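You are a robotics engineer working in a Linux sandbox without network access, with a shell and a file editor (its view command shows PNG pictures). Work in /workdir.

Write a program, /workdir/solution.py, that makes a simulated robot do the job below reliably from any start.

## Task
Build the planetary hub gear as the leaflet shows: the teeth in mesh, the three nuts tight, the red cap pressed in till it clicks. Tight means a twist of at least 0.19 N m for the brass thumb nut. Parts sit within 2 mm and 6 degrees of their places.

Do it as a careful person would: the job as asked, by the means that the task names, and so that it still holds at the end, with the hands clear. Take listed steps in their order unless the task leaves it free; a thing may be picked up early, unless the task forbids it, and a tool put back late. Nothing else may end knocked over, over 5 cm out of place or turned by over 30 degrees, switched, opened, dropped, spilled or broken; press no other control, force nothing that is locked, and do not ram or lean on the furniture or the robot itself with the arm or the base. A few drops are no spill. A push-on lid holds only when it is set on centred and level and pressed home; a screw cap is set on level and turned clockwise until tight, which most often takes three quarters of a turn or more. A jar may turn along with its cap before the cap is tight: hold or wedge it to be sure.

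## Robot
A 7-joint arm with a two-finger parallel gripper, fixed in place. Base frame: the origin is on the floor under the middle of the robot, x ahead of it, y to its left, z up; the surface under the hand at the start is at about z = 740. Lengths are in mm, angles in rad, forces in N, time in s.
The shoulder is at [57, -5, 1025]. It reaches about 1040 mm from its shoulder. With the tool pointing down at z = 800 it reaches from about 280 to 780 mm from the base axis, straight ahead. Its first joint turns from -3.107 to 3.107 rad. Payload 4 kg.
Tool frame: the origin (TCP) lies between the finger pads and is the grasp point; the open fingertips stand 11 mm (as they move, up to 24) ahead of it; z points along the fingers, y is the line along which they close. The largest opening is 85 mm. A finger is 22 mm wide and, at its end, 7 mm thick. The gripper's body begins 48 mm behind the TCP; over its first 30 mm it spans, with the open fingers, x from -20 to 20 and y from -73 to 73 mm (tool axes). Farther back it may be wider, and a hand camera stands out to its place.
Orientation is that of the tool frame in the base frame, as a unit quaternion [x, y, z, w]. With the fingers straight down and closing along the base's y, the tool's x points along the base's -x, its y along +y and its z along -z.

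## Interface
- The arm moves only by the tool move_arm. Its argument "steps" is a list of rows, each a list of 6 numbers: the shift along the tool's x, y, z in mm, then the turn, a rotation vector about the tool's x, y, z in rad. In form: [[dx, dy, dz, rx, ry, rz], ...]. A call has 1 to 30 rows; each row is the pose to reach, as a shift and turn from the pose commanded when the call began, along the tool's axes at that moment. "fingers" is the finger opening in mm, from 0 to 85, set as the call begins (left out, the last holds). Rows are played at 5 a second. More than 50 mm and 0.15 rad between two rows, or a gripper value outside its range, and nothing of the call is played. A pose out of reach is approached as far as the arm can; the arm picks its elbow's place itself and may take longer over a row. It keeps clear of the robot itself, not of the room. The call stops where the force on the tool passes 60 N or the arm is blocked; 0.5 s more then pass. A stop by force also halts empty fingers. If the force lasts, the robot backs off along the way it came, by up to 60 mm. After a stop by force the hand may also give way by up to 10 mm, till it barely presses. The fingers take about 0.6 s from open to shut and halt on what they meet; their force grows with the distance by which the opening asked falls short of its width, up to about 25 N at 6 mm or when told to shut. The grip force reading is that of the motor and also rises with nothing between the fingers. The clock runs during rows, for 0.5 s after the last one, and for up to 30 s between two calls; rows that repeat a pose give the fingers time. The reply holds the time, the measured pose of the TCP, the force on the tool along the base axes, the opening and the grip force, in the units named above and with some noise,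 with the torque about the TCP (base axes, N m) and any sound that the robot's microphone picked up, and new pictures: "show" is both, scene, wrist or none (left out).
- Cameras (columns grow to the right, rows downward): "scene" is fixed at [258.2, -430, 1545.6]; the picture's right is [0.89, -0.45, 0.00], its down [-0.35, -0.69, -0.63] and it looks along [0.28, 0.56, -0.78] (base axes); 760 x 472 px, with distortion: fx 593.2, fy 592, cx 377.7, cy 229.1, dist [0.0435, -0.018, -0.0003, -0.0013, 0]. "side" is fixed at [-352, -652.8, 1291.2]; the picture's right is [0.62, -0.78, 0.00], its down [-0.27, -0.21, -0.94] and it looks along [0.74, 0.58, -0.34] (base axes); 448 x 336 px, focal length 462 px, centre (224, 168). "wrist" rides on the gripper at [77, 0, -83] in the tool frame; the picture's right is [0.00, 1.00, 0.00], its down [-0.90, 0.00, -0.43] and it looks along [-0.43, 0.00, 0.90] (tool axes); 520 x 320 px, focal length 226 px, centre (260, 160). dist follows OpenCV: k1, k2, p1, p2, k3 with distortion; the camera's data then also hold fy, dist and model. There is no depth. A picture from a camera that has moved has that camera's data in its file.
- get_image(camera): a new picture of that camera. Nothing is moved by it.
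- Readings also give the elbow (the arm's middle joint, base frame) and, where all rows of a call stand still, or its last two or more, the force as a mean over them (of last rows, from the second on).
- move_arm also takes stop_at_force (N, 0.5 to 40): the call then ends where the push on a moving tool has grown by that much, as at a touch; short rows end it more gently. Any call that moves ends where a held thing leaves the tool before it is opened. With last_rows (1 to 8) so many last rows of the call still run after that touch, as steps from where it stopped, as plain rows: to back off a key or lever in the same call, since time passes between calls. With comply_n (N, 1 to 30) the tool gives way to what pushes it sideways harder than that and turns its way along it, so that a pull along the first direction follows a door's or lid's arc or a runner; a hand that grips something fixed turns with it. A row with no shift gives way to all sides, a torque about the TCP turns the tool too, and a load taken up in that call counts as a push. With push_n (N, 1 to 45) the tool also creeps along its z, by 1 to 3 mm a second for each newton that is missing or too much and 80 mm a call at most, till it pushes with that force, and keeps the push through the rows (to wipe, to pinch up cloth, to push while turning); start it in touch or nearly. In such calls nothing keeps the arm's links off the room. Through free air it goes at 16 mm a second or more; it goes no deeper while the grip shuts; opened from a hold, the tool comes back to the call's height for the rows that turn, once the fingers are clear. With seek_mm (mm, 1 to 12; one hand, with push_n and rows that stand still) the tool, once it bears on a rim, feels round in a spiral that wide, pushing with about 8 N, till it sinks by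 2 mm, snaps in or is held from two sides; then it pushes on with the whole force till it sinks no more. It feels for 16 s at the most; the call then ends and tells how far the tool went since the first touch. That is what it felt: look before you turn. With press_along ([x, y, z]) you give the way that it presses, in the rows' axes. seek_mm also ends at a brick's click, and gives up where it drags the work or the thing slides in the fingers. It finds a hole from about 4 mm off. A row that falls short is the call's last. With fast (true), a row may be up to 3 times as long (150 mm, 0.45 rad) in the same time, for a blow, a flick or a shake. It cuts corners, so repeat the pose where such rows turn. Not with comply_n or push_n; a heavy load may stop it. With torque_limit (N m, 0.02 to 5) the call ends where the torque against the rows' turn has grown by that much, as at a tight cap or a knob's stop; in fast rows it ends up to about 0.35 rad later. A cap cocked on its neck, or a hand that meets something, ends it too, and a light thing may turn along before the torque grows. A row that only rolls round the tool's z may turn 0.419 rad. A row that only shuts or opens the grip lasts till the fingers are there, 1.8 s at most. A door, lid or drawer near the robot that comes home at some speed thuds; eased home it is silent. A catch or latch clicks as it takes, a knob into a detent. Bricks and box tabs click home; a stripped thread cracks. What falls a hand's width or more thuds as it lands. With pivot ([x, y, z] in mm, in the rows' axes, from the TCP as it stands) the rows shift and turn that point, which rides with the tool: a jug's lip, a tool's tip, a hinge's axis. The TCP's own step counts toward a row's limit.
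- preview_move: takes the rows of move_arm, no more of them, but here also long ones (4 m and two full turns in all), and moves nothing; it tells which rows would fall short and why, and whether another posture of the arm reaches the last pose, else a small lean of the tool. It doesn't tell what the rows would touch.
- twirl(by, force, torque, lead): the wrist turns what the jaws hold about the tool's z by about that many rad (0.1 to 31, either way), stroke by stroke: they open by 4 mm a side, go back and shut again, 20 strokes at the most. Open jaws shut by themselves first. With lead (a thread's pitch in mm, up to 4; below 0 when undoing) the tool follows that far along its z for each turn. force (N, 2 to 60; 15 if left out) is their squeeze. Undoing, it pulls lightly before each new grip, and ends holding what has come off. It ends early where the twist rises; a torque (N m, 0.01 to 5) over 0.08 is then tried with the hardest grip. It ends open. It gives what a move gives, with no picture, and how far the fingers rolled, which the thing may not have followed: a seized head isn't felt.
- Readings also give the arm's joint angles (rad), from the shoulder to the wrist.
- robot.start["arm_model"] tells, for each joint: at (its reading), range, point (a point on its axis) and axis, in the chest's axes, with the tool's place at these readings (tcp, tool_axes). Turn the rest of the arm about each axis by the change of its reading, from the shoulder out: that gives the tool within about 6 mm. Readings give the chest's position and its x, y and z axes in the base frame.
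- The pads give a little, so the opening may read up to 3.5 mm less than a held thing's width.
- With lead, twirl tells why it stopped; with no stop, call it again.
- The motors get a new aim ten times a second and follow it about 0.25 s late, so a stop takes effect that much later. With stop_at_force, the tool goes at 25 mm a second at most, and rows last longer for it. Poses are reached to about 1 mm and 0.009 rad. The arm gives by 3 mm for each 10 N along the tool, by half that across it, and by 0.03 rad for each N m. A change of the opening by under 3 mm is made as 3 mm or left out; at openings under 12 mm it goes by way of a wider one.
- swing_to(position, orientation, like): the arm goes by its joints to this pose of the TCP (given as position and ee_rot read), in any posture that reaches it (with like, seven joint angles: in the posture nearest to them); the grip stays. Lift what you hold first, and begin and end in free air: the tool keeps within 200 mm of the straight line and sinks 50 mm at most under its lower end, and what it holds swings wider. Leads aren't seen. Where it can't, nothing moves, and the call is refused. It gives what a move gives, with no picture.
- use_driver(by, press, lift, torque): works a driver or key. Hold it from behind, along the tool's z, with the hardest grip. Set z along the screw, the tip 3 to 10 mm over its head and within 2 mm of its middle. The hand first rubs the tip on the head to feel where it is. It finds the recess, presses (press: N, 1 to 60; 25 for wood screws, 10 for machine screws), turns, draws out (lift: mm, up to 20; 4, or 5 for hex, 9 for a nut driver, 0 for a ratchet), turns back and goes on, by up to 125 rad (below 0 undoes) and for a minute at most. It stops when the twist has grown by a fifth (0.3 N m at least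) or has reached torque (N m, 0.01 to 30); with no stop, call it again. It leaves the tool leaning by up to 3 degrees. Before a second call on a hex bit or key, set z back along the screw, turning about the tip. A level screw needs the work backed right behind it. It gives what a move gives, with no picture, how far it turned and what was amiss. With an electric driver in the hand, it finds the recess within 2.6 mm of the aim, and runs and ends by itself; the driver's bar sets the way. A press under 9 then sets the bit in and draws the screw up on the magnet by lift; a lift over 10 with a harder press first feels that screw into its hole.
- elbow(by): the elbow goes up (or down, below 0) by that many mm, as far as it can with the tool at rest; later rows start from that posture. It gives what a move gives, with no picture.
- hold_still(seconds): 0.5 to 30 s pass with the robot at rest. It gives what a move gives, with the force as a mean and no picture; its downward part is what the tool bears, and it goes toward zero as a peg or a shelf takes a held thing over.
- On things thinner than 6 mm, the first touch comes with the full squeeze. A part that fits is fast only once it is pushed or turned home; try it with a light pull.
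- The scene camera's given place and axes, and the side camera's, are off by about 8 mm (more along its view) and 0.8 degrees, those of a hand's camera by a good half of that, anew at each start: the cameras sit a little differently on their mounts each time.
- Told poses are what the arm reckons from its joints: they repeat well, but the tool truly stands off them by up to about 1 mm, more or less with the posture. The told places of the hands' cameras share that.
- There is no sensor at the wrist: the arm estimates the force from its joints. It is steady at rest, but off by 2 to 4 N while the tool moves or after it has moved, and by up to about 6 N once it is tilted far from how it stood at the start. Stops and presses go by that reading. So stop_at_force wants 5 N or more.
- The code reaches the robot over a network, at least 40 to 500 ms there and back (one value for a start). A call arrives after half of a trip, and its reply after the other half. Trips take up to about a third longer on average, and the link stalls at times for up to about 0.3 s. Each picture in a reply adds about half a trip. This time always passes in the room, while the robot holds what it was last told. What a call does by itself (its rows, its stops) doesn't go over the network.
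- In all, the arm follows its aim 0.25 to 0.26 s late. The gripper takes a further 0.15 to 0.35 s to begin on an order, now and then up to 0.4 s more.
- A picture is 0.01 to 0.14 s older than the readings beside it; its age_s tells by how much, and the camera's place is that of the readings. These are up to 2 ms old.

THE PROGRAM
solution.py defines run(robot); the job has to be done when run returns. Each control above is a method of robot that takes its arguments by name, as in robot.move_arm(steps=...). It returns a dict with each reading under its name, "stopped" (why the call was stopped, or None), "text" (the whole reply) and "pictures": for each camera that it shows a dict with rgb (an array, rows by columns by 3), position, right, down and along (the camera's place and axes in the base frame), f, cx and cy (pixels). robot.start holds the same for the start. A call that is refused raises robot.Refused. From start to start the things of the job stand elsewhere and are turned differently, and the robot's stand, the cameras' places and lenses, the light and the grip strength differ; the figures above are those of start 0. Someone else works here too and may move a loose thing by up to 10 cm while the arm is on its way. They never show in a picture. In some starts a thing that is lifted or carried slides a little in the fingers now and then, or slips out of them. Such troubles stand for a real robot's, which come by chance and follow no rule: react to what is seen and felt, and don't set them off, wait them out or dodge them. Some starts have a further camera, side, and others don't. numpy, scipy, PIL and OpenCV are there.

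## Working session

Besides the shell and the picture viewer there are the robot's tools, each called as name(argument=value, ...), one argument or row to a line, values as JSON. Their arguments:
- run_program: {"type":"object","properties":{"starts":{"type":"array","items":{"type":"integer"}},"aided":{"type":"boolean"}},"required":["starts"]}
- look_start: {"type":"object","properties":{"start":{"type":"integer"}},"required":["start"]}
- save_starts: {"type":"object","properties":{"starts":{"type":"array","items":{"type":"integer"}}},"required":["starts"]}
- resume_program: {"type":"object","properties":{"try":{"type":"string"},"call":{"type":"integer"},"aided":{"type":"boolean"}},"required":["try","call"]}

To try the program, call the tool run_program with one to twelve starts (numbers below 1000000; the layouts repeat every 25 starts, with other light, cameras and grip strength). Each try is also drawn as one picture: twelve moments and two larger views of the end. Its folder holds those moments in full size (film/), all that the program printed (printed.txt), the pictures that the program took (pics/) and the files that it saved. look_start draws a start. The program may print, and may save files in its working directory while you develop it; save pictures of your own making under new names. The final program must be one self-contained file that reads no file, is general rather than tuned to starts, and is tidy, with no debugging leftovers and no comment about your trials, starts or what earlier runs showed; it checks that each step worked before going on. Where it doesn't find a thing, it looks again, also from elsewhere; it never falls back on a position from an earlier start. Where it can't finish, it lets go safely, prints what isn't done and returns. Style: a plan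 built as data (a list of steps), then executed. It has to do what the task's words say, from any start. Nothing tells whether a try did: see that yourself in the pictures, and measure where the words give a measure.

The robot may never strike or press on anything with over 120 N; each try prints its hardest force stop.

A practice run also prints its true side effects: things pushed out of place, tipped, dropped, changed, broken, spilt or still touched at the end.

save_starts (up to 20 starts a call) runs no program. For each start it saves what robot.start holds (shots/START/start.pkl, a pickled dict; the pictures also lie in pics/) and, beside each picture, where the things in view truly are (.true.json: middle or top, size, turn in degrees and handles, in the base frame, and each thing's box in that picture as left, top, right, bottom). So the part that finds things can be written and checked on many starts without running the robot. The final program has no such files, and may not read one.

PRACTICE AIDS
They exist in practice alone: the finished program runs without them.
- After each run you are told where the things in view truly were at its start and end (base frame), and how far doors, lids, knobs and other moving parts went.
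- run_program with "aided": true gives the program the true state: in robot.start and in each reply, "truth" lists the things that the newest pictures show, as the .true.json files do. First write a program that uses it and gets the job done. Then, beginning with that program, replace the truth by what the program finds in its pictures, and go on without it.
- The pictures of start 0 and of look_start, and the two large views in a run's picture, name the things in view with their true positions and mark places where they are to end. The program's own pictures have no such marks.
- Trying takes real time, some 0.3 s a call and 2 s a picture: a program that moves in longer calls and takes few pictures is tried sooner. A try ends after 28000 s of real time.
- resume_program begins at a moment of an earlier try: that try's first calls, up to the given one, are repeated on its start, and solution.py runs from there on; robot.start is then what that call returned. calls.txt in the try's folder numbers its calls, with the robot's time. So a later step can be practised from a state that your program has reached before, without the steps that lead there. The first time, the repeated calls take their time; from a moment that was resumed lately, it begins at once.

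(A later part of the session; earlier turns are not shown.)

```bash
cd /workdir && ls -la . src tmp && cat mk.sh resume.sh && cat src/a_head.py && cat src/b_see.py
```

```text
.:
total 124
drwxr-xr-x 10 agent agent  4096 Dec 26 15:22 .
drwxr-xr-x 22 root  root   4096 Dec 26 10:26 ..
-rwxr-xr-x  1 agent agent   247 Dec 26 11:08 mk.sh
drwxr-xr-x  2 agent agent  4096 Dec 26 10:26 pics
-rwxr-xr-x  1 agent agent   441 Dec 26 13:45 resume.sh
drwxr-xr-x 45 agent agent  4096 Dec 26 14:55 runs
drwxr-xr-x 22 agent agent  4096 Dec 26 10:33 shots
-rw-r--r--  1 agent agent 75990 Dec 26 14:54 solution.py
drwxr-xr-x  2 agent agent  4096 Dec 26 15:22 src
drwxr-xr-x  2 agent agent  4096 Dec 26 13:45 src_v1
drwxr-xr-x  2 agent agent  4096 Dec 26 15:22 src_v2
drwxr-xr-x  3 agent agent  4096 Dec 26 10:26 start0
drwxr-xr-x  2 agent agent  4096 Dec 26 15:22 tmp

src:
total 92
drwxr-xr-x  2 agent agent  4096 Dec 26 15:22 .
drwxr-xr-x 10 agent agent  4096 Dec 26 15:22 ..
-rw-r--r--  1 agent agent  1388 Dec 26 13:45 a_head.py
-rw-r--r--  1 agent agent  4491 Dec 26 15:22 b_outline.py
-rw-r--r--  1 agent agent 13794 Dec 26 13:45 b_see.py
-rw-r--r--  1 agent agent  8622 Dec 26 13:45 c_arm.py
-rw-r--r--  1 agent agent  2579 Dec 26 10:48 core0.py
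-rw-r--r--  1 agent agent 35226 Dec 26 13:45 d_job.py
-rw-r--r--  1 agent agent  1970 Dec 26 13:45 z_dev.py

tmp:
total 147624
drwxr-xr-x  2 agent agent      4096 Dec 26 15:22 .
drwxr-xr-x 10 agent agent      4096 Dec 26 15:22 ..
-rw-r--r--  1 agent agent       853 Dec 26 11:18 L.py
-rw-r--r--  1 agent agent   1931373 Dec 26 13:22 a.png
-rw-r--r--  1 agent agent       623 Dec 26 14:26 a1.py
-rw-r--r--  1 agent agent       589 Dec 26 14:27 a2.py
-rw-r--r--  1 agent agent      1465 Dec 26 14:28 a3.py
-rw-r--r--  1 agent agent   1672716 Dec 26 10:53 b.png
-rw-r--r--  1 agent agent      4019 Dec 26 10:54 cal1.py
-rw-r--r--  1 agent agent      2064 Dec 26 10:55 cal2.py
-rw-r--r--  1 agent agent      1007 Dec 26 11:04 cap.py
-rw-r--r--  1 agent agent      1667 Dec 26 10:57 col.py
-rw-r--r--  1 agent agent      1157 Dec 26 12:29 dev_cap.py
-rw-r--r--  1 agent agent      3739 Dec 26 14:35 dev_drop.py
-rw-r--r--  1 agent agent      1686 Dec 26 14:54 dev_nut.py
-rw-r--r--  1 agent agent      1513 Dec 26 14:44 dev_pinch.py
-rw-r--r--  1 agent agent     14990 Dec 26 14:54 dev_resume.py
-rw-r--r--  1 agent agent      2086 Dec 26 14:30 dev_ring.py
-rw-r--r--  1 agent agent 113714202 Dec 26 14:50 fall.pkl
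-rw-r--r--  1 agent agent    755201 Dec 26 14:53 g.png
-rw-r--r--  1 agent agent       433 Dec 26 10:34 geo.py
-rw-r--r--  1 agent agent       596 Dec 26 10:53 ld.py
-rw-r--r--  1 agent agent   1940347 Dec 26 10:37 leaf105.png
-rw-r--r--  1 agent agent   2016115 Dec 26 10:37 leaf170.png
-rw-r--r--  1 agent agent   2005093 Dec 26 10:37 leaf250.png
-rw-r--r--  1 agent agent   2160944 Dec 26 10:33 m0.png
-rw-r--r--  1 agent agent   2145203 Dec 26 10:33 m12.png
-rw-r--r--  1 agent agent   2005955 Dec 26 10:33 m16.png
-rw-r--r--  1 agent agent   2007069 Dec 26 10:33 m4.png
-rw-r--r--  1 agent agent   2127886 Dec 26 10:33 m8.png
-rw-r--r--  1 agent agent      1575 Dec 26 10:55 meas.py
-rw-r--r--  1 agent agent      1315 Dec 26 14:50 mkfall.py
-rw-r--r--  1 agent agent      4012 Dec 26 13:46 mock.py
-rw-r--r--  1 agent agent       256 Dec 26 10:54 mount0.npy
-rw-r--r--  1 agent agent       256 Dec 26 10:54 mount1.npy
-rw-r--r--  1 agent agent       256 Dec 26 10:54 mount13.npy
-rw-r--r--  1 agent agent       256 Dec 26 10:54 mount18.npy
-rw-r--r--  1 agent agent       256 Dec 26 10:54 mount3.npy
-rw-r--r--  1 agent agent       256 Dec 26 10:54 mount7.npy
-rw-r--r--  1 agent agent       224 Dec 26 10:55 mountb0.npy
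-rw-r--r--  1 agent agent       224 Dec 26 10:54 mountb1.npy
-rw-r--r--  1 agent agent       224 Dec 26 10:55 mountb13.npy
-rw-r--r--  1 agent agent       224 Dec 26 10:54 mountb18.npy
-rw-r--r--  1 agent agent       224 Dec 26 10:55 mountb3.npy
-rw-r--r--  1 agent agent       224 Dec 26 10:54 mountb7.npy
-rw-r--r--  1 agent agent   1638591 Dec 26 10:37 parts0.png
-rw-r--r--  1 agent agent   1596712 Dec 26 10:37 parts1.png
-rw-r--r--  1 agent agent   1519131 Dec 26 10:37 parts2.png
-rw-r--r--  1 agent agent   1122284 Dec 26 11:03 s0.png
-rw-r--r--  1 agent agent   1352978 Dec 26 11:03 s1.png
-rw-r--r--  1 agent agent   1432755 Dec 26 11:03 s13.png
-rw-r--r--  1 agent agent   1389700 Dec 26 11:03 s18.png
-rw-r--r--  1 agent agent   1169652 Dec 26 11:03 s3.png
-rw-r--r--  1 agent agent   1109030 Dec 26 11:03 s7.png
-rw-r--r--  1 agent agent      1145 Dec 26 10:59 side.py
-rw-r--r--  1 agent agent      1895 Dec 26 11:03 t1.py
-rw-r--r--  1 agent agent      1627 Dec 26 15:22 t_out.py
-rw-r--r--  1 agent agent   2039760 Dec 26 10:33 w0.png
-rw-r--r--  1 agent agent   2110005 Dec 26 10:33 w1.png
#!/bin/bash
cd /workdir; cat src/a_head.py src/b_see.py src/c_arm.py src/d_job.py > solution.py
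[ "$1" = final ] || cat src/z_dev.py $1 >> solution.py
python3 -c "import ast;ast.parse(open('/workdir/solution.py').read())"; wc -l solution.py; date
#!/bin/bash
# resume.sh RUN CALL [extra dev file]
cd /workdir; python3 - "$@" <<'P'
import pickle,sys,base64,zlib
st=pickle.load(open(f'runs/{sys.argv[1]}/states.pkl','rb'))[int(sys.argv[2])]
open('tmp/dev_resume.py','w').write("import base64 as _b, zlib as _z\n_RESUME.append(_z.decompress(_b.b64decode(%r)))\n"%base64.b64encode(zlib.compress(st)).decode()+(open(sys.argv[3]).read() if len(sys.argv)>3 else ''))
P
./mk.sh tmp/dev_resume.py
"""Builds the planetary hub gear with the wrist camera as the only eye.

Lengths are in mm and angles in rad. Heights of parts are counted from the bench top.
"""
from dataclasses import dataclass, replace
from typing import Callable

import cv2
import numpy as np
from scipy.ndimage import gaussian_filter1d, map_coordinates
from scipy.optimize import least_squares
from scipy.spatial.transform import Rotation

THIRD = 2 * np.pi / 3

# The carrier.
DECK_Z, DECK_R = 12.2, 63.9
FLOOR_Z = 15.0
HOLE_CIRCLE, HOLE_R = 33.75, 5.05
STUD_CIRCLE, STUD_Z, STUD_R = 37.0, 56.0, 2.05
POST_Z, POST_R = 39.0, 3.65

# The pin block and the washer rack.
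BLOCK_LENGTH, BLOCK_WIDTH, BLOCK_HEIGHT, PIN_PITCH = 130.0, 40.0, 18.0, 44.0
WASHER_PITCH = 46.0

UPRIGHT_REACH = 703.0       # from the shoulder, for work on the build
NUT_TIPS = 63.5             # fingertips that turn a nut pass over the cover's boss


class Trouble(Exception):
    """A step did not work."""


def wrap(angle, period=2 * np.pi):
    return (angle + period / 2) % period - period / 2


def polar(radius, angle):
    return radius * np.array([np.cos(angle), np.sin(angle)])


def norm(vector, axis=-1):
    return np.linalg.norm(vector, axis=axis)


def circle(centre, radius, z, count=48):
    angles = np.arange(count) * 2 * np.pi / count
    return np.c_[np.asarray(centre)[:2] + polar(radius, angles).T, np.full(count, z)]


# ---------------------------------------------------------------- seeing

class View:
    """A wrist picture with its camera. `mount` corrects the told place and axes of the camera."""

    def __init__(self, picture, mount):
        self.focal = picture["f"]
        self.centre = np.array([picture["cx"], picture["cy"]]) - 0.5
        rgb = picture["rgb"]
        if picture.get("dist") is not None:
            lens = np.array([[self.focal, 0, self.centre[0]], [0, self.focal, self.centre[1]], [0, 0, 1]])
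            rgb = cv2.undistort(rgb, lens, np.array(picture["dist"], float))
        self.rgb = rgb.astype(np.float32)
        self.layers = {}
        self.open = np.ones(rgb.shape[:2], np.uint8)
        axes = np.array([picture["right"], picture["down"], picture["along"]]).T
        self.told_axes = Rotation.from_matrix(axes).as_matrix()
        self.told_place = np.array(picture["position"], float)
        self.remount(mount)

    def remount(self, mount):
        self.place = self.told_place + self.told_axes @ mount[:3]
        self.axes = self.told_axes @ Rotation.from_rotvec(mount[3:6]).as_matrix()

    def project(self, points):
        local = (points - self.place) @ self.axes
        return local[..., :2] / np.maximum(local[..., 2:], 1.0) * self.focal + self.centre

    def on_plane(self, pixels, z):
        flat = (pixels - self.centre) / self.focal
        rays = np.concatenate([flat, np.ones_like(flat[..., :1])], -1) @ self.axes.T
        return self.place[:2] + rays[..., :2] * (z - self.place[2]) / np.minimum(rays[..., 2:], -0.05)

    def hide(self, points):
        """Marks the picture of a convex body as not to be used."""
        hull = cv2.convexHull(np.clip(self.project(points), -2000, 2000).astype(np.int32))
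        cv2.fillConvexPoly(self.open, hull, 0)

    def read(self, layer, pixels):
        return map_coordinates(layer, [pixels[..., 1], pixels[..., 0]], order=1, output=float)

    def shows(self, pixels):
        return self.read(self.open, pixels) > 0.99

    def from_above(self, layers, z, xs, ys):
        """Resamples picture layers on a level grid; rows follow x and columns y."""
        grid = np.stack(np.meshgrid(xs, ys, [z], indexing="ij"), -1)[:, :, 0]
        pixels = self.project(grid).astype(np.float32)
        return [cv2.remap(np.float32(layer), pixels, None, cv2.INTER_LINEAR) for layer in layers]

    def layer(self, name):
        """A picture layer in which things of the named colour are bright."""
        if name not in self.layers:
            red, green, blue = np.moveaxis(self.rgb + 12, 2, 0)
            ratios = {"grey": (red + green + blue) / 3, "warm": red / blue, "red": red / green, "blue": blue / red}
            self.layers[name] = 100 * np.log(ratios[name])
        return self.layers[name]


@dataclass
class Rim:
    """A level circular edge of a part; `sign` is +1 where the inside is brighter in `layer`.

    With `facing` only the arc counts whose outer wall looks to the camera (+1) or away from it (-1).
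    """
    radius: float
    z: float
    layer: str
    sign: int
    offset: tuple = (0.0, 0.0)      # distance and angle from the part's axis
    facing: int = 0

    def centre(self, pose):
        return pose[:2] + polar(self.offset[0], self.offset[1] + pose[2])

    def count(self):
        return int(np.clip(5 * self.radius, 20, 120))


def edge_slopes(view, rim, centres, floor, offsets):
    """The brightness step across a rim, for each centre, point of the rim and radial offset."""
    spokes = circle((0, 0), 1.0, 0.0, rim.count())
    base = np.c_[centres, np.full(len(centres), floor + rim.z)]
    pixels = view.project(base[:, None, None] + spokes[None, :, None] * (rim.radius + offsets)[:, None])
    levels = view.read(view.layer(rim.layer), pixels)
    outward = (view.place[:2] - centres) @ spokes[:, :2].T - rim.radius
    return pixels, -rim.sign * levels, view.shows(pixels).all(-1) & (rim.facing * outward >= 0)


def coarse_fit(view, rims, pose, floor, reach):
    """Tries shifts of the pose on a grid and returns the one at which the rims stand out most."""
    steps = np.arange(-reach, reach + 0.01, max(0.5, reach / 12))
    shifts = np.stack(np.meshgrid(steps, steps), -1).reshape(-1, 2)
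    span = max(0.7, reach / 14)
    score = np.zeros(len(shifts))
    for rim in rims:
        _, levels, seen = edge_slopes(view, rim, rim.centre(pose) + shifts, floor, np.array([-span, span]))
        score += (np.clip(levels[..., 1] - levels[..., 0], -25, 25) * seen).mean(1) * np.sqrt(rim.count())
    return pose + np.r_[shifts[score.argmax()], 0]


def edge_pixels(view, rim, pose, floor, width=1.3):
    """The picture points of a rim near where the pose puts it, and how many were looked for."""
    centre = rim.centre(pose)
    grain = norm(np.r_[centre, floor + rim.z] - view.place) / view.focal / 4
    offsets = np.arange(-round(width / grain) - 5, round(width / grain) + 6) * grain
    pixels, levels, seen = (a[0] for a in edge_slopes(view, rim, centre[None], floor, offsets))
    slope = gaussian_filter1d(levels, 2, axis=1, order=1) * 4
    peak, row = slope[:, 4:-4].argmax(1) + 4, np.arange(len(slope))
    before, top, after = slope[row, peak - 1], slope[row, peak], slope[row, peak + 1]
    part = 0.5 * (before - after) / np.minimum(before - 2 * top + after, -1e-6)
    found = pixels[row, peak] + part[:, None] * (pixels[row, peak + 1] - pixels[row, peak])
    return found[seen & (top > 3) & (top >= before) & (top >= after)], int(seen.sum())


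def rim_misses(view, rim, pixels, pose, floor):
    return norm(view.on_plane(pixels, floor + rim.z) - rim.centre(pose)) - rim.radius


def fit_rims(view, rims, pose, floor, reach=3.0, turn_doubt=1e-4):
    """Fits x, y and turn of a part to its rims. Returns the pose and the share of rim that agrees."""
    guess = np.r_[pose, 0.0][:3]
    pose = coarse_fit(view, rims, guess, floor, reach)
    for width in (1.6, 1.0):
        edges = [edge_pixels(view, rim, pose, floor, width) for rim in rims]

        def misses(x):
            return [rim_misses(view, rim, pixels, x[:3], floor) - swell
                    for rim, (pixels, _), swell in zip(rims, edges, x[3:])]

        def costs(x):
            return np.concatenate(misses(x) + [x[3:] * 2, (x[:2] - pose[:2]) * 0.02, [(x[2] - guess[2]) / turn_doubt * 0.1]])

        best = least_squares(costs, np.r_[pose, np.zeros(len(rims))], loss="soft_l1", f_scale=0.12,
                             x_scale=np.r_[1, 1, 0.02, np.ones(len(rims))]).x
        pose = best[:3]
    agreeing = sum((abs(m) < 0.45).sum() for m in misses(best))
    wanted = max(sum(seen for _, seen in edges), 0.3 * sum(rim.count() for rim in rims))
    return pose, agreeing / wanted


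def tooth_phase(view, centre, z, radii, teeth):
    """The angle of a bright tooth, and how clearly the pattern of that many teeth shows (0 to 1)."""
    count = teeth * 12
    angles = np.arange(count) * 2 * np.pi / count
    pixels = view.project(np.array([circle(centre, r, z, count) for r in np.linspace(*radii, 4)]))
    seen = view.shows(pixels).all(0)
    levels = view.read(view.layer("grey"), pixels).mean(0)
    trend = gaussian_filter1d(levels * seen, 8, mode="wrap") / (gaussian_filter1d(seen * 1.0, 8, mode="wrap") + 1e-6)
    ripple = (levels - trend) * seen
    wave = (ripple * np.exp(1j * teeth * angles)).sum()
    return np.angle(wave) / teeth, abs(wave) / (np.sqrt((ripple ** 2).sum() * seen.sum() / 2) + 1e-6)


def bench_colour(views):
    """The commonest hue in some views of the bench, as log red/green and log blue/green."""
    logs = np.log(np.concatenate([cv2.blur(v.rgb, (5, 5))[v.open > 0][::7] for v in views]) + 4)
    hues = logs[:, [0, 2]] - logs[:, [1]]
    hue = np.median(hues, 0)
    for radius in (0.15, 0.08, 0.05):
        hue = np.median(hues[norm(hues - hue) < radius], 0)
    return hue


def colour_layers(view, bench_hue):
    """For each named colour a layer from 0 to 1, and the log brightness beside the bench's."""
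    logs = np.log(cv2.GaussianBlur(view.rgb, (0, 0), 0.6) + 4)
    red, blue = np.moveaxis(logs[..., [0, 2]] - logs[..., [1]] - bench_hue, 2, 0)
    plain = (np.hypot(red, blue) < 0.07) & (view.open > 0)
    light = logs[..., 1] - np.median(logs[..., 1][plain] if plain.sum() > 500 else logs[..., 1])

    def over(value, low, high):
        return np.clip((value - low) / (high - low), 0, 1)

    warmth, white = red - blue, over(view.rgb.min(2), 225, 245)
    layers = {
        "bench": over(np.hypot(red, blue), 0.12, 0.07) * over(light, -0.85, -0.6) * (1 - white),
        "red": over(red, 0.5, 0.65) * over(blue, -0.5, -0.35),
        "blue": over(warmth, -0.2, -0.35),
        "yellow": over(blue, -0.17, -0.27),
        "cream": over(warmth, 0.2, 0.27) * over(warmth, 0.55, 0.45) * over(light, -0.7, -0.5),
        "steel": np.maximum(over(warmth, 0.07, 0.13) * over(blue, -0.25, -0.17) * over(light, -0.9, -0.6), white),
        "black": over(light, -0.45, -0.7) * over(np.hypot(red, blue), 0.4, 0.3),
        "light": light,
        "shine": light - blue,
    }
    return {name: np.float32(layer) for name, layer in layers.items()}


def cream_patches(view, layers):
    """The convex outlines of the cream patches in a picture: the leaflet and the pin block."""
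    cream = cv2.morphologyEx(np.uint8(layers["cream"] > 0.5) & view.open, cv2.MORPH_OPEN, np.ones((3, 3)))
    cream = cv2.morphologyEx(cream, cv2.MORPH_CLOSE, np.ones((5, 5)))
    for outline in cv2.findContours(cream, cv2.RETR_EXTERNAL, cv2.CHAIN_APPROX_SIMPLE)[0]:
        hull = cv2.convexHull(outline)
        if cv2.contourArea(outline) > max(400, 0.6 * cv2.contourArea(hull)):
            yield hull[:, 0]


def leaflet_mask(view, layers, floor):
    """The part of the picture that the leaflet covers: a cream patch far wider than the pin block."""
    mask = np.zeros_like(view.open)
    for hull in cream_patches(view, layers):
        if min(cv2.minAreaRect(np.float32(view.on_plane(hull * 1.0, floor)))[1]) > 95:
            cv2.fillConvexPoly(mask, hull, 1)
    return mask


def spot_pin_block(view, layers, floor):
    """The three sockets of the pin block as (score, xy), if all of the block shows."""
    for hull in cream_patches(view, layers):
        corners = cv2.boxPoints(cv2.minAreaRect(np.float32(view.on_plane(hull * 1.0, floor + 14))))
        short, long = sorted((corners[1] - corners[0], corners[2] - corners[1]), key=norm)
        misfit = abs(norm(long) - BLOCK_LENGTH) + abs(norm(short) - BLOCK_WIDTH)
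        if misfit < 22:
            yield from ((2 - misfit / 22, corners.mean(0) + k * PIN_PITCH * long / norm(long)) for k in (-1, 0, 1))


# What each upright part looks like, as tests on circles (radius, height) round its axis.
# A test wants the mean of a layer on the first circle, less that on the second, to reach a value.
LOOKS = {
    "carrier": [("steel", (57, 12), None, 0.7), ("light", (59, 12), (67, 11), 0.2), ("steel", (20, 15), None, 0.5),
                ("bench", (80, 0), None, 0.5)],
    "ring": [("black", (59, 19), None, 0.85), ("light", (67, 19), (59, 19), 0.35), ("bench", (20, 0), None, 0.5)],
    "cover": [("blue", (43, 5), None, 0.75), ("blue", (43, 5), (52, 5), 0.6), ("blue", (26, 5), None, 0.6)],
    "cap": [("red", (10, 14), None, 0.85), ("red", (12.5, 14), (17.5, 14), 0.5), ("bench", (24, 14), None, 0.35)],
    "nut": [("yellow", (8, 22), None, 0.85), ("light", (4.6, 22), (1, 22), 0.45), ("yellow", (10, 22), (15, 22), 0.5),
            ("bench", (20, 22), None, 0.35)],
    "sun": [("yellow", (7.5, 24), None, 0.8), ("light", (7.2, 24), (3.3, 24), 0.6), ("yellow", (12, 14), None, 0.8),
            ("bench", (26, 14), None, 0.4)],
    "planet": [("steel", (8, 24), None, 0.65), ("light", (7.5, 24), (3.3, 24), 0.6), ("steel", (13, 14), None, 0.6),
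               ("bench", (30, 14), None, 0.4)],
    "washer": [("yellow", (9, 17), None, 0.85), ("shine", (9, 17), (2.5, 17), 0.2), ("shine", (10.5, 17), (15.5, 17), 0.3),
               ("yellow", (2.5, 17), None, 0.5), ("yellow", (18, 10), None, 0.7)],
}


def spot_parts(view, bench_hue, floor, kinds):
    """Finds upright parts of the given kinds; returns (score, kind, xy), best first."""
    layers = colour_layers(view, bench_hue)
    usable = view.open & (1 - leaflet_mask(view, layers, floor))
    found = [(score, "pin", xy) for score, xy in spot_pin_block(view, layers, floor) if "pin" in kinds]
    for kind in (k for k in kinds if k in LOOKS):
        key, (radius, z), _, _ = LOOKS[kind][0]
        scale = view.focal / (view.place[2] - floor - z)
        stride = max(1, int(scale * (2.5 if radius > 40 else 1.2)))
        near = cv2.blur(layers[key] * usable, (int(2.4 * radius * scale),) * 2)[::stride, ::stride] > 0.08
        places = view.on_plane(np.argwhere(near)[:, ::-1] * float(stride), floor + z)
        score = np.zeros(len(places))
        for name, *rounds, wanted in LOOKS[kind]:
            value = np.zeros(len(places))
            for sign, (r, height) in zip((1, -1), filter(None, rounds)):
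                pixels = view.project(circle((0, 0), r, floor + height, 20) + np.c_[places, 0 * score][:, None])
                seen = view.read(usable, pixels)
                value += sign * (view.read(layers[name], pixels) * seen).sum(1) / (seen.sum(1) + 1e-6)
                value[seen.mean(1) < 0.6] = -9
            score += value / wanted / len(LOOKS[kind])
            places, score = places[value >= wanted], score[value >= wanted]
        while len(places):
            same = norm(places - places[score.argmax()]) < max(18, radius)
            best = same & (score > 0.97 * score.max())
            found.append((float(score.max()), kind, places[best].mean(0)))
            places, score = places[~same], score[~same]
    return sorted(found, key=lambda item: -item[0])
```

```bash
cd /workdir && cat src/b_outline.py && cat src/c_arm.py && cat src/z_dev.py
```

```text
def plan_spectra(view, colour, z, xs, ys):
    """On a level plane: where a colour shows, and edges with their doubled direction; as Fourier spectra."""
    logs = np.log(view.rgb + 8)
    channels = [logs[..., 1], 3 * (logs[..., 0] - logs[..., 1]), 3 * (logs[..., 2] - logs[..., 1])]
    usable, colour, *channels = view.from_above([cv2.erode(view.open, np.ones((5, 5)), borderValue=0), colour, *channels], z, xs, ys)
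    edges = sum(slope_of(channel) ** 2 for channel in channels)
    edges *= usable / (abs(edges) + 0.06 * np.sqrt(abs(edges)) + 1e-9)
    return np.fft.rfft2([colour * usable, edges.real, edges.imag])


def slope_of(image):
    down, across = np.gradient(cv2.GaussianBlur(image, (0, 0), 1.0))
    return down + 1j * across


def outline_spectra(view, kind, middle, axis, pitch, size):
    """The filters that answer to a part's outline on the level plane through its middle."""
    spokes = circle((0, 0), 1.0, 0.0, 24)[:, :2] @ null_space([axis]).T

    def drawn(radius, *heights):
        rays = np.vstack([middle + (z - kind.height / 2) * axis + radius * spokes for z in heights]) - view.place
        flat = view.place[:2] - middle[:2] + rays[:, :2] * (middle[2] - view.place[2]) / rays[:, 2:]
        corners = cv2.convexHull(np.int32((flat[:, ::-1] / pitch + size // 2) * 48 + 16))
        return cv2.fillConvexPoly(np.zeros((3 * size, 3 * size), np.float32), corners, 1.0, shift=4)

    body = np.max([drawn(*cylinder) for cylinder in kind.profile], 0)
    if kind.bore:
        body *= 1 - drawn(kind.bore, 0) * drawn(kind.bore, kind.height)
    body = cv2.resize(body, (size, size), interpolation=cv2.INTER_AREA)
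    halo = cv2.GaussianBlur(body, (0, 0), max(2.5 / pitch, 1.5)) * (1 - body)
    slope = slope_of(body)
    edges = slope ** 2 / (abs(slope) + 1e-9) / abs(slope).sum()
    filters = [body / body.sum() - 0.6 * halo / halo.sum(), 1.5 * edges.real, 1.5 * edges.imag]
    return np.fft.rfft2(np.fft.ifftshift(filters, (1, 2))).conj()


def match_outline(views, colours, kind, middle, axes, reach, heights, floor, solids, size=96):
    """Tries a part at every place near `middle`, with each of the axes, clear of the bench and of solids.

    Returns the best score, with its middle and axis.
    """
    pitch = 2 * (reach + 1.25 * np.hypot(kind.radius, kind.height / 2) + 4) / size
    offsets = (np.arange(size) - size // 2) * pitch
    xs, ys = middle[0] + offsets, middle[1] + offsets
    places = np.stack(np.meshgrid(xs, ys, indexing="ij"), -1)
    inside = norm(places[:, :, None] - solids[:, :2]) < solids[:, 2]
    ground = np.where(inside, solids[:, 3], floor).max(2, initial=floor)
    allowed = (norm(places - middle[:2]) <= reach) & (heights[:, None, None] > ground)
    plans = np.array([[plan_spectra(v, c, z, xs, ys) for v, c in zip(views, colours)] for z in heights], np.complex64)
    best = (-9.0, middle, axes[0])
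    for axis in axes:
        filters = np.array([outline_spectra(view, kind, middle, axis, pitch, size) for view in views], np.complex64)
        above = heights - kind.depth(axis) - floor
        scores = np.fft.irfft2((plans * filters).sum((1, 2))) / len(views) + 0.06 * (abs(above) < 3)[:, None, None]
        scores[~allowed | (above < -3)[:, None, None]] = -9
        level, *cell = np.unravel_index(scores.argmax(), scores.shape)
        if scores.max() > best[0]:
            best = (float(scores.max()), np.r_[places[tuple(cell)], heights[level]], axis)
    return best


def directions(spacing):
    """Unit vectors in all directions, about so far apart."""
    return np.array([[*polar(np.sin(tilt), turn), np.cos(tilt)]
                     for tilt in np.linspace(0, np.pi, 2 * round(np.pi / 2 / spacing) + 1)
                     for turn in np.linspace(0, 2 * np.pi, max(1, round(2 * np.pi * np.sin(tilt) / spacing)), False)])


def fit_outline(views, colours, kind, near, floor, solids):
    """The score, middle and axis of a part that lies anyhow near a place."""
    coarse, fine = directions(0.39), directions(0.085)
    coarse = coarse[coarse[:, 2] >= kind.least_upright]
    middle = np.r_[near, floor + 15]
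    _, middle, _ = match_outline(views, colours, kind, middle, coarse, 60, floor + np.arange(1.0, 85, 4), floor, solids)
    _, middle, axis = match_outline(views, colours, kind, middle, coarse, 12, middle[2] + np.arange(-15, 15.1, 2.5), floor, solids)
    return match_outline(views, colours, kind, middle, fine[fine @ axis > 0.96], 5, middle[2] + np.arange(-4, 4.1), floor, solids)


# ---------------------------------------------------------------- moving

SHOULDER = np.array([60.0, 0.0, 1025.0])
CAMERA = np.array([77.0, 0.0, -83.0])       # in the tool's axes
WRIST_BACK, WRIST_REACH = 310.0, 722.0
GIVE = 0.3                                  # mm for each N along the tool


def attitude(yaw, lean=0.0):
    """The tool's axes with the camera towards `yaw` and the fingers leaning that way from straight down."""
    return Rotation.from_euler("ZY", [yaw, -lean]).as_matrix() @ np.diag([1.0, -1.0, -1.0])


def bearing(xy):
    return np.arctan2(xy[1] - SHOULDER[1], xy[0] - SHOULDER[0])


def tip_length(gap):
    return np.interp(gap, [20, 26, 40, 60, 85], [24.1, 23.8, 22.5, 18.8, 10.8])


@dataclass
class Pose:
    place: np.ndarray
    yaw: float
    lean: float = 0.0

    def axes(self):
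        return attitude(self.yaw, self.lean)

    def shifted(self, shift):
        return Pose(self.place + shift, self.yaw, self.lean)

    def at_height(self, z):
        return Pose(np.r_[self.place[:2], z], self.yaw, self.lean)

    def way_to(self, end, step=45.0, eased=False):
        """Poses on the straight way to `end`, a row apart."""
        rows = max(norm(end.place - self.place) / step, np.hypot(end.yaw - self.yaw, end.lean - self.lean) / 0.13)
        count = int(np.ceil(max(rows, 1)))
        shares = np.arange(1, count + 1) / count
        if eased and rows > 0.2:
            shares = np.r_[shares[:-1], 1 - 0.25 / count, 1]
        return [Pose(self.place + (end.place - self.place) * s, self.yaw + (end.yaw - self.yaw) * s,
                     self.lean + (end.lean - self.lean) * s) for s in shares]

    def stretch(self):
        return norm(self.place - WRIST_BACK * self.axes()[:, 2] - SHOULDER)

    def in_reach(self):
        return 270 < self.stretch() < WRIST_REACH and abs(self.yaw - bearing(self.place)) < 2.5

    def drawn_back(self, radius=np.inf):
        """The pose moved towards the shoulder until it is in reach and no farther out than `radius`."""
        out = self.place[:2] - SHOULDER[:2]
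        pose = self.shifted(np.r_[out * (min(1.0, radius / norm(out)) - 1), 0])
        while pose.stretch() > WRIST_REACH:
            pose = pose.shifted(np.r_[-2 * out / norm(out), 0])
        return pose


def hand_spheres(gap):
    """Spheres (x, y, z, radius) in the tool's axes that cover the hand."""
    tip, half = tip_length(gap), gap / 2
    spheres = [(83, 0, -96, 26), (-48, 0, -130, 25), (0, 0, -110, 45), (0, 0, -180, 47), (0, 0, -250, 47)]
    for side in (-1, 1):
        spheres += [(62, 28 * side, -150, 28), (0, 45 * side, -62, 28), (0, (half + 16) * side, tip - 50, 18)]
        spheres += [(x, (half + thick) * side, tip - back, thick)
                    for x in (-7.5, 0, 7.5) for back, thick in ((3.5, 3.5), (14, 4.5), (28, 6))]
    return np.array(spheres)


class Arm:
    """Moves the tool to poses in the base frame and keeps the latest readings.

    Rows count from the commanded pose, which no reading tells: the tool only stands near it.
    So it is reckoned from the rows that were sent and drawn slowly towards the readings.
    """

    def __init__(self, robot):
        self.robot = robot
        self.mount = np.zeros(6)
        self.sounds = []
        self.note(robot.start)

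    def note(self, reply, aim=None):
        """Takes in a reply; `aim` is the pose that was commanded, if it is known."""
        self.reply, self.gap = reply, reply["finger_gap"]
        self.place, self.axes = np.array(reply["position"], float), Rotation.from_quat(reply["ee_rot"]).as_matrix()
        if reply.get("heard"):
            self.sounds.append(str(reply["heard"]))
        if aim is None:
            yaw = np.arctan2(self.axes[0, 1], -self.axes[1, 1])
            near = bearing(self.place) + 1.3 * reply["joint angles"][6]
            self.pose = Pose(self.place, near + wrap(yaw - near), np.arcsin(self.axes[2, 0]))
            self.aim_place, self.aim_axes, self.readings = self.place, self.axes, 1
            return
        miss, twist = self.place - aim.place, Rotation.from_matrix(self.axes @ aim.axes().T).as_rotvec()
        self.readings += 1
        gain = max(1 / self.readings, 0.2) * (norm(miss) < 2.0 and norm(twist) < 0.02)
        self.pose, self.aim_place = aim, aim.place + gain * miss
        self.aim_axes = Rotation.from_rotvec(gain * twist).as_matrix() @ aim.axes()

    def send(self, poses, **options):
        """Plays poses as rows. Returns why the arm stopped early, or None."""
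        for first in range(0, len(poses), 22):
            chunk = poses[first:first + 22]
            rows = [[*self.aim_axes.T @ (p.place - self.aim_place),
                     *Rotation.from_matrix(self.aim_axes.T @ p.axes()).as_rotvec()] for p in chunk]
            reply = self.robot.move_arm(steps=np.round(rows, 4).tolist(), **options)
            self.note(reply, None if reply["stopped"] else chunk[-1])
            if reply["stopped"]:
                return reply["stopped"]
        return None

    def stay(self, **options):
        """A row that leaves the commanded pose as it is."""
        kept = self.aim_place, self.aim_axes, self.readings
        self.note(self.robot.move_arm(steps=[[0.0] * 6], **options), self.pose)
        self.aim_place, self.aim_axes, self.readings = kept

    def go(self, *route, step=45.0, **options):
        """Straight moves through free air, from pose to pose."""
        way, end = [], route[-1]
        for pose in route:
            way += (way[-1] if way else self.pose).way_to(pose, step, eased=True)
        for _ in range(3):
            stopped = self.send(way, **options)
            if stopped:
                raise Trouble(f"a move ended early ({stopped})")
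            if norm(self.place - end.place) > 2.0:
                self.stay()
            if norm(self.place - end.place) <= 2.0 and norm(self.axes - end.axes(), None) < 0.04:
                return
            trace("reaim", (self.place - end.place).round(1), round(norm(self.axes - end.axes(), None), 3), self.reply["contact_force"])
            self.note(self.reply)
            way = self.pose.way_to(end, 10.0)
        raise Trouble("the hand does not get to its place")

    def feel(self, z, force=6.0, step=1.5):
        """Goes straight down or up to a height, unless something bears first. Returns whether it did."""
        start = self.pose
        stopped = self.send(start.way_to(start.at_height(z), step), stop_at_force=force)
        if stopped:
            self.note(self.reply, start.at_height(self.place[2]))
        return bool(stopped)

    def roll(self, by, step=0.41, wait=0, **options):
        """Turns the upright tool about its axis, anticlockwise from above. Returns whether it was stopped."""
        count = int(np.ceil(abs(by) / step))
        rows = [[0.0] * 6] * wait + [[0, 0, 0, 0, 0, -by * (k + 1) / count] for k in range(count)]
        start = self.pose
        reply = self.robot.move_arm(steps=rows, **options)
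        self.note(reply, None if reply["stopped"] or "push_n" in options else Pose(start.place, start.yaw + by))
        return bool(reply["stopped"])

    def seek(self, force, width):
        """Feels round for an opening under the held part, then takes the push off again."""
        self.note(self.robot.move_arm(steps=[[0.0] * 6], push_n=force, seek_mm=width))
        trace("seek", self.place, self.reply["contact_force"], self.reply["text"].split("chest axes")[-1][60:])
        self.ease_off(force)

    def ease_off(self, force):
        """Draws the commanded pose back by as much as the arm gives under a push."""
        self.note(self.robot.move_arm(steps=[[0, 0, -GIVE * force, 0, 0, 0]]))

    def look(self, **options):
        self.stay(show="wrist", **options)
        view = View(self.reply["pictures"]["wrist"], self.mount)
        tip, half = tip_length(self.gap), self.gap / 2
        for side in (-1, 1):
            for xs, ys, zs in (((-12, 12), (half - 1, half + 11), (tip + 1.5, tip - 40)),
                               ((-19, 19), (12, half + 35), (tip - 36, -60))):
                view.hide(np.array([(x, side * y, z) for x in xs for y in ys for z in zs]) @ self.axes.T + self.place)
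        return view

    def unfold(self, end):
        """Swings to a pose with the elbow up and the last joint in the middle of its range."""
        heading = bearing(end.place)
        like = [heading, 0.15, 0.0, 1.9, 0.0, 0.9, end.yaw - heading]
        orientation = Rotation.from_matrix(end.axes()).as_quat().tolist()
        self.note(self.robot.swing_to(position=end.place.tolist(), orientation=orientation, like=like))




# ---- development harness
import pickle as _pk, traceback as _tb, copy as _cp, time as _tm
_LOG, _LINES, _run, _N, _JOB, _STATES, _RESUME, _T = [], [], run, [0], [], {}, [], [0.0]
np.set_printoptions(suppress=True, linewidth=200)
def trace(*a):
    if a[0] == "JOB":
        _JOB.append(a[1])
        if _RESUME:
            st = _pk.loads(_RESUME[0]); a[1].arm.mount = st.pop("mount")
            st["things"] = [Thing(**t) for t in st["things"]]; a[1].__dict__.update(st)
        return
    if a[0] == "STEP" and _JOB:
        st = {k: v for k, v in _JOB[0].__dict__.items() if k not in ("robot", "arm", "held", "things")}
        st["things"] = [dict(t.__dict__) for t in _JOB[0].things]; st["mount"] = _JOB[0].arm.mount
        _STATES[_N[0]] = _pk.dumps(st)
        a = a + ("t", _T[0], "cpu", round(_tm.process_time(), 1))
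    line = f"[{_N[0]}] " + " ".join(str(x) for x in a).replace("\n", " | ")
    _LINES.append(line); _LOG.append(("trace", line, None))
class _Spy:
    def __init__(s, r): s._r = r
    def __getattr__(s, k):
        v = getattr(s._r, k)
        if k in ("start", "Refused") or not callable(v): return v
        def f(**kw):
            rep = v(**kw); _N[0] += 1; _T[0] = rep.get("t", _T[0])
            _LOG.append((k, {a: (b if a != "steps" else (len(b), b[-1])) for a, b in kw.items()}, rep))
            if rep.get("heard"): trace("SOUND", rep["heard"])
            if rep.get("stopped") and not ({"stop_at_force", "torque_limit"} & set(kw)): trace("STOPPED", rep["stopped"][:150])
            return rep
        return f
def run(robot):
    try:
        _run(_Spy(robot))
    except Exception:
        trace("CRASH", _tb.format_exc()[-700:])
    finally:
        _pk.dump(_LOG, open("log.pkl", "wb")); _pk.dump(_STATES, open("states.pkl", "wb")); open("trace.txt", "w").write("\n".join(_LINES) + "\n")
        print([l for l in _LINES if "STEP" in l][-1:], *[l[:110] for l in _LINES if "TROUBLE" in l or "CRASH" in l][-3:], sep="\n")
```

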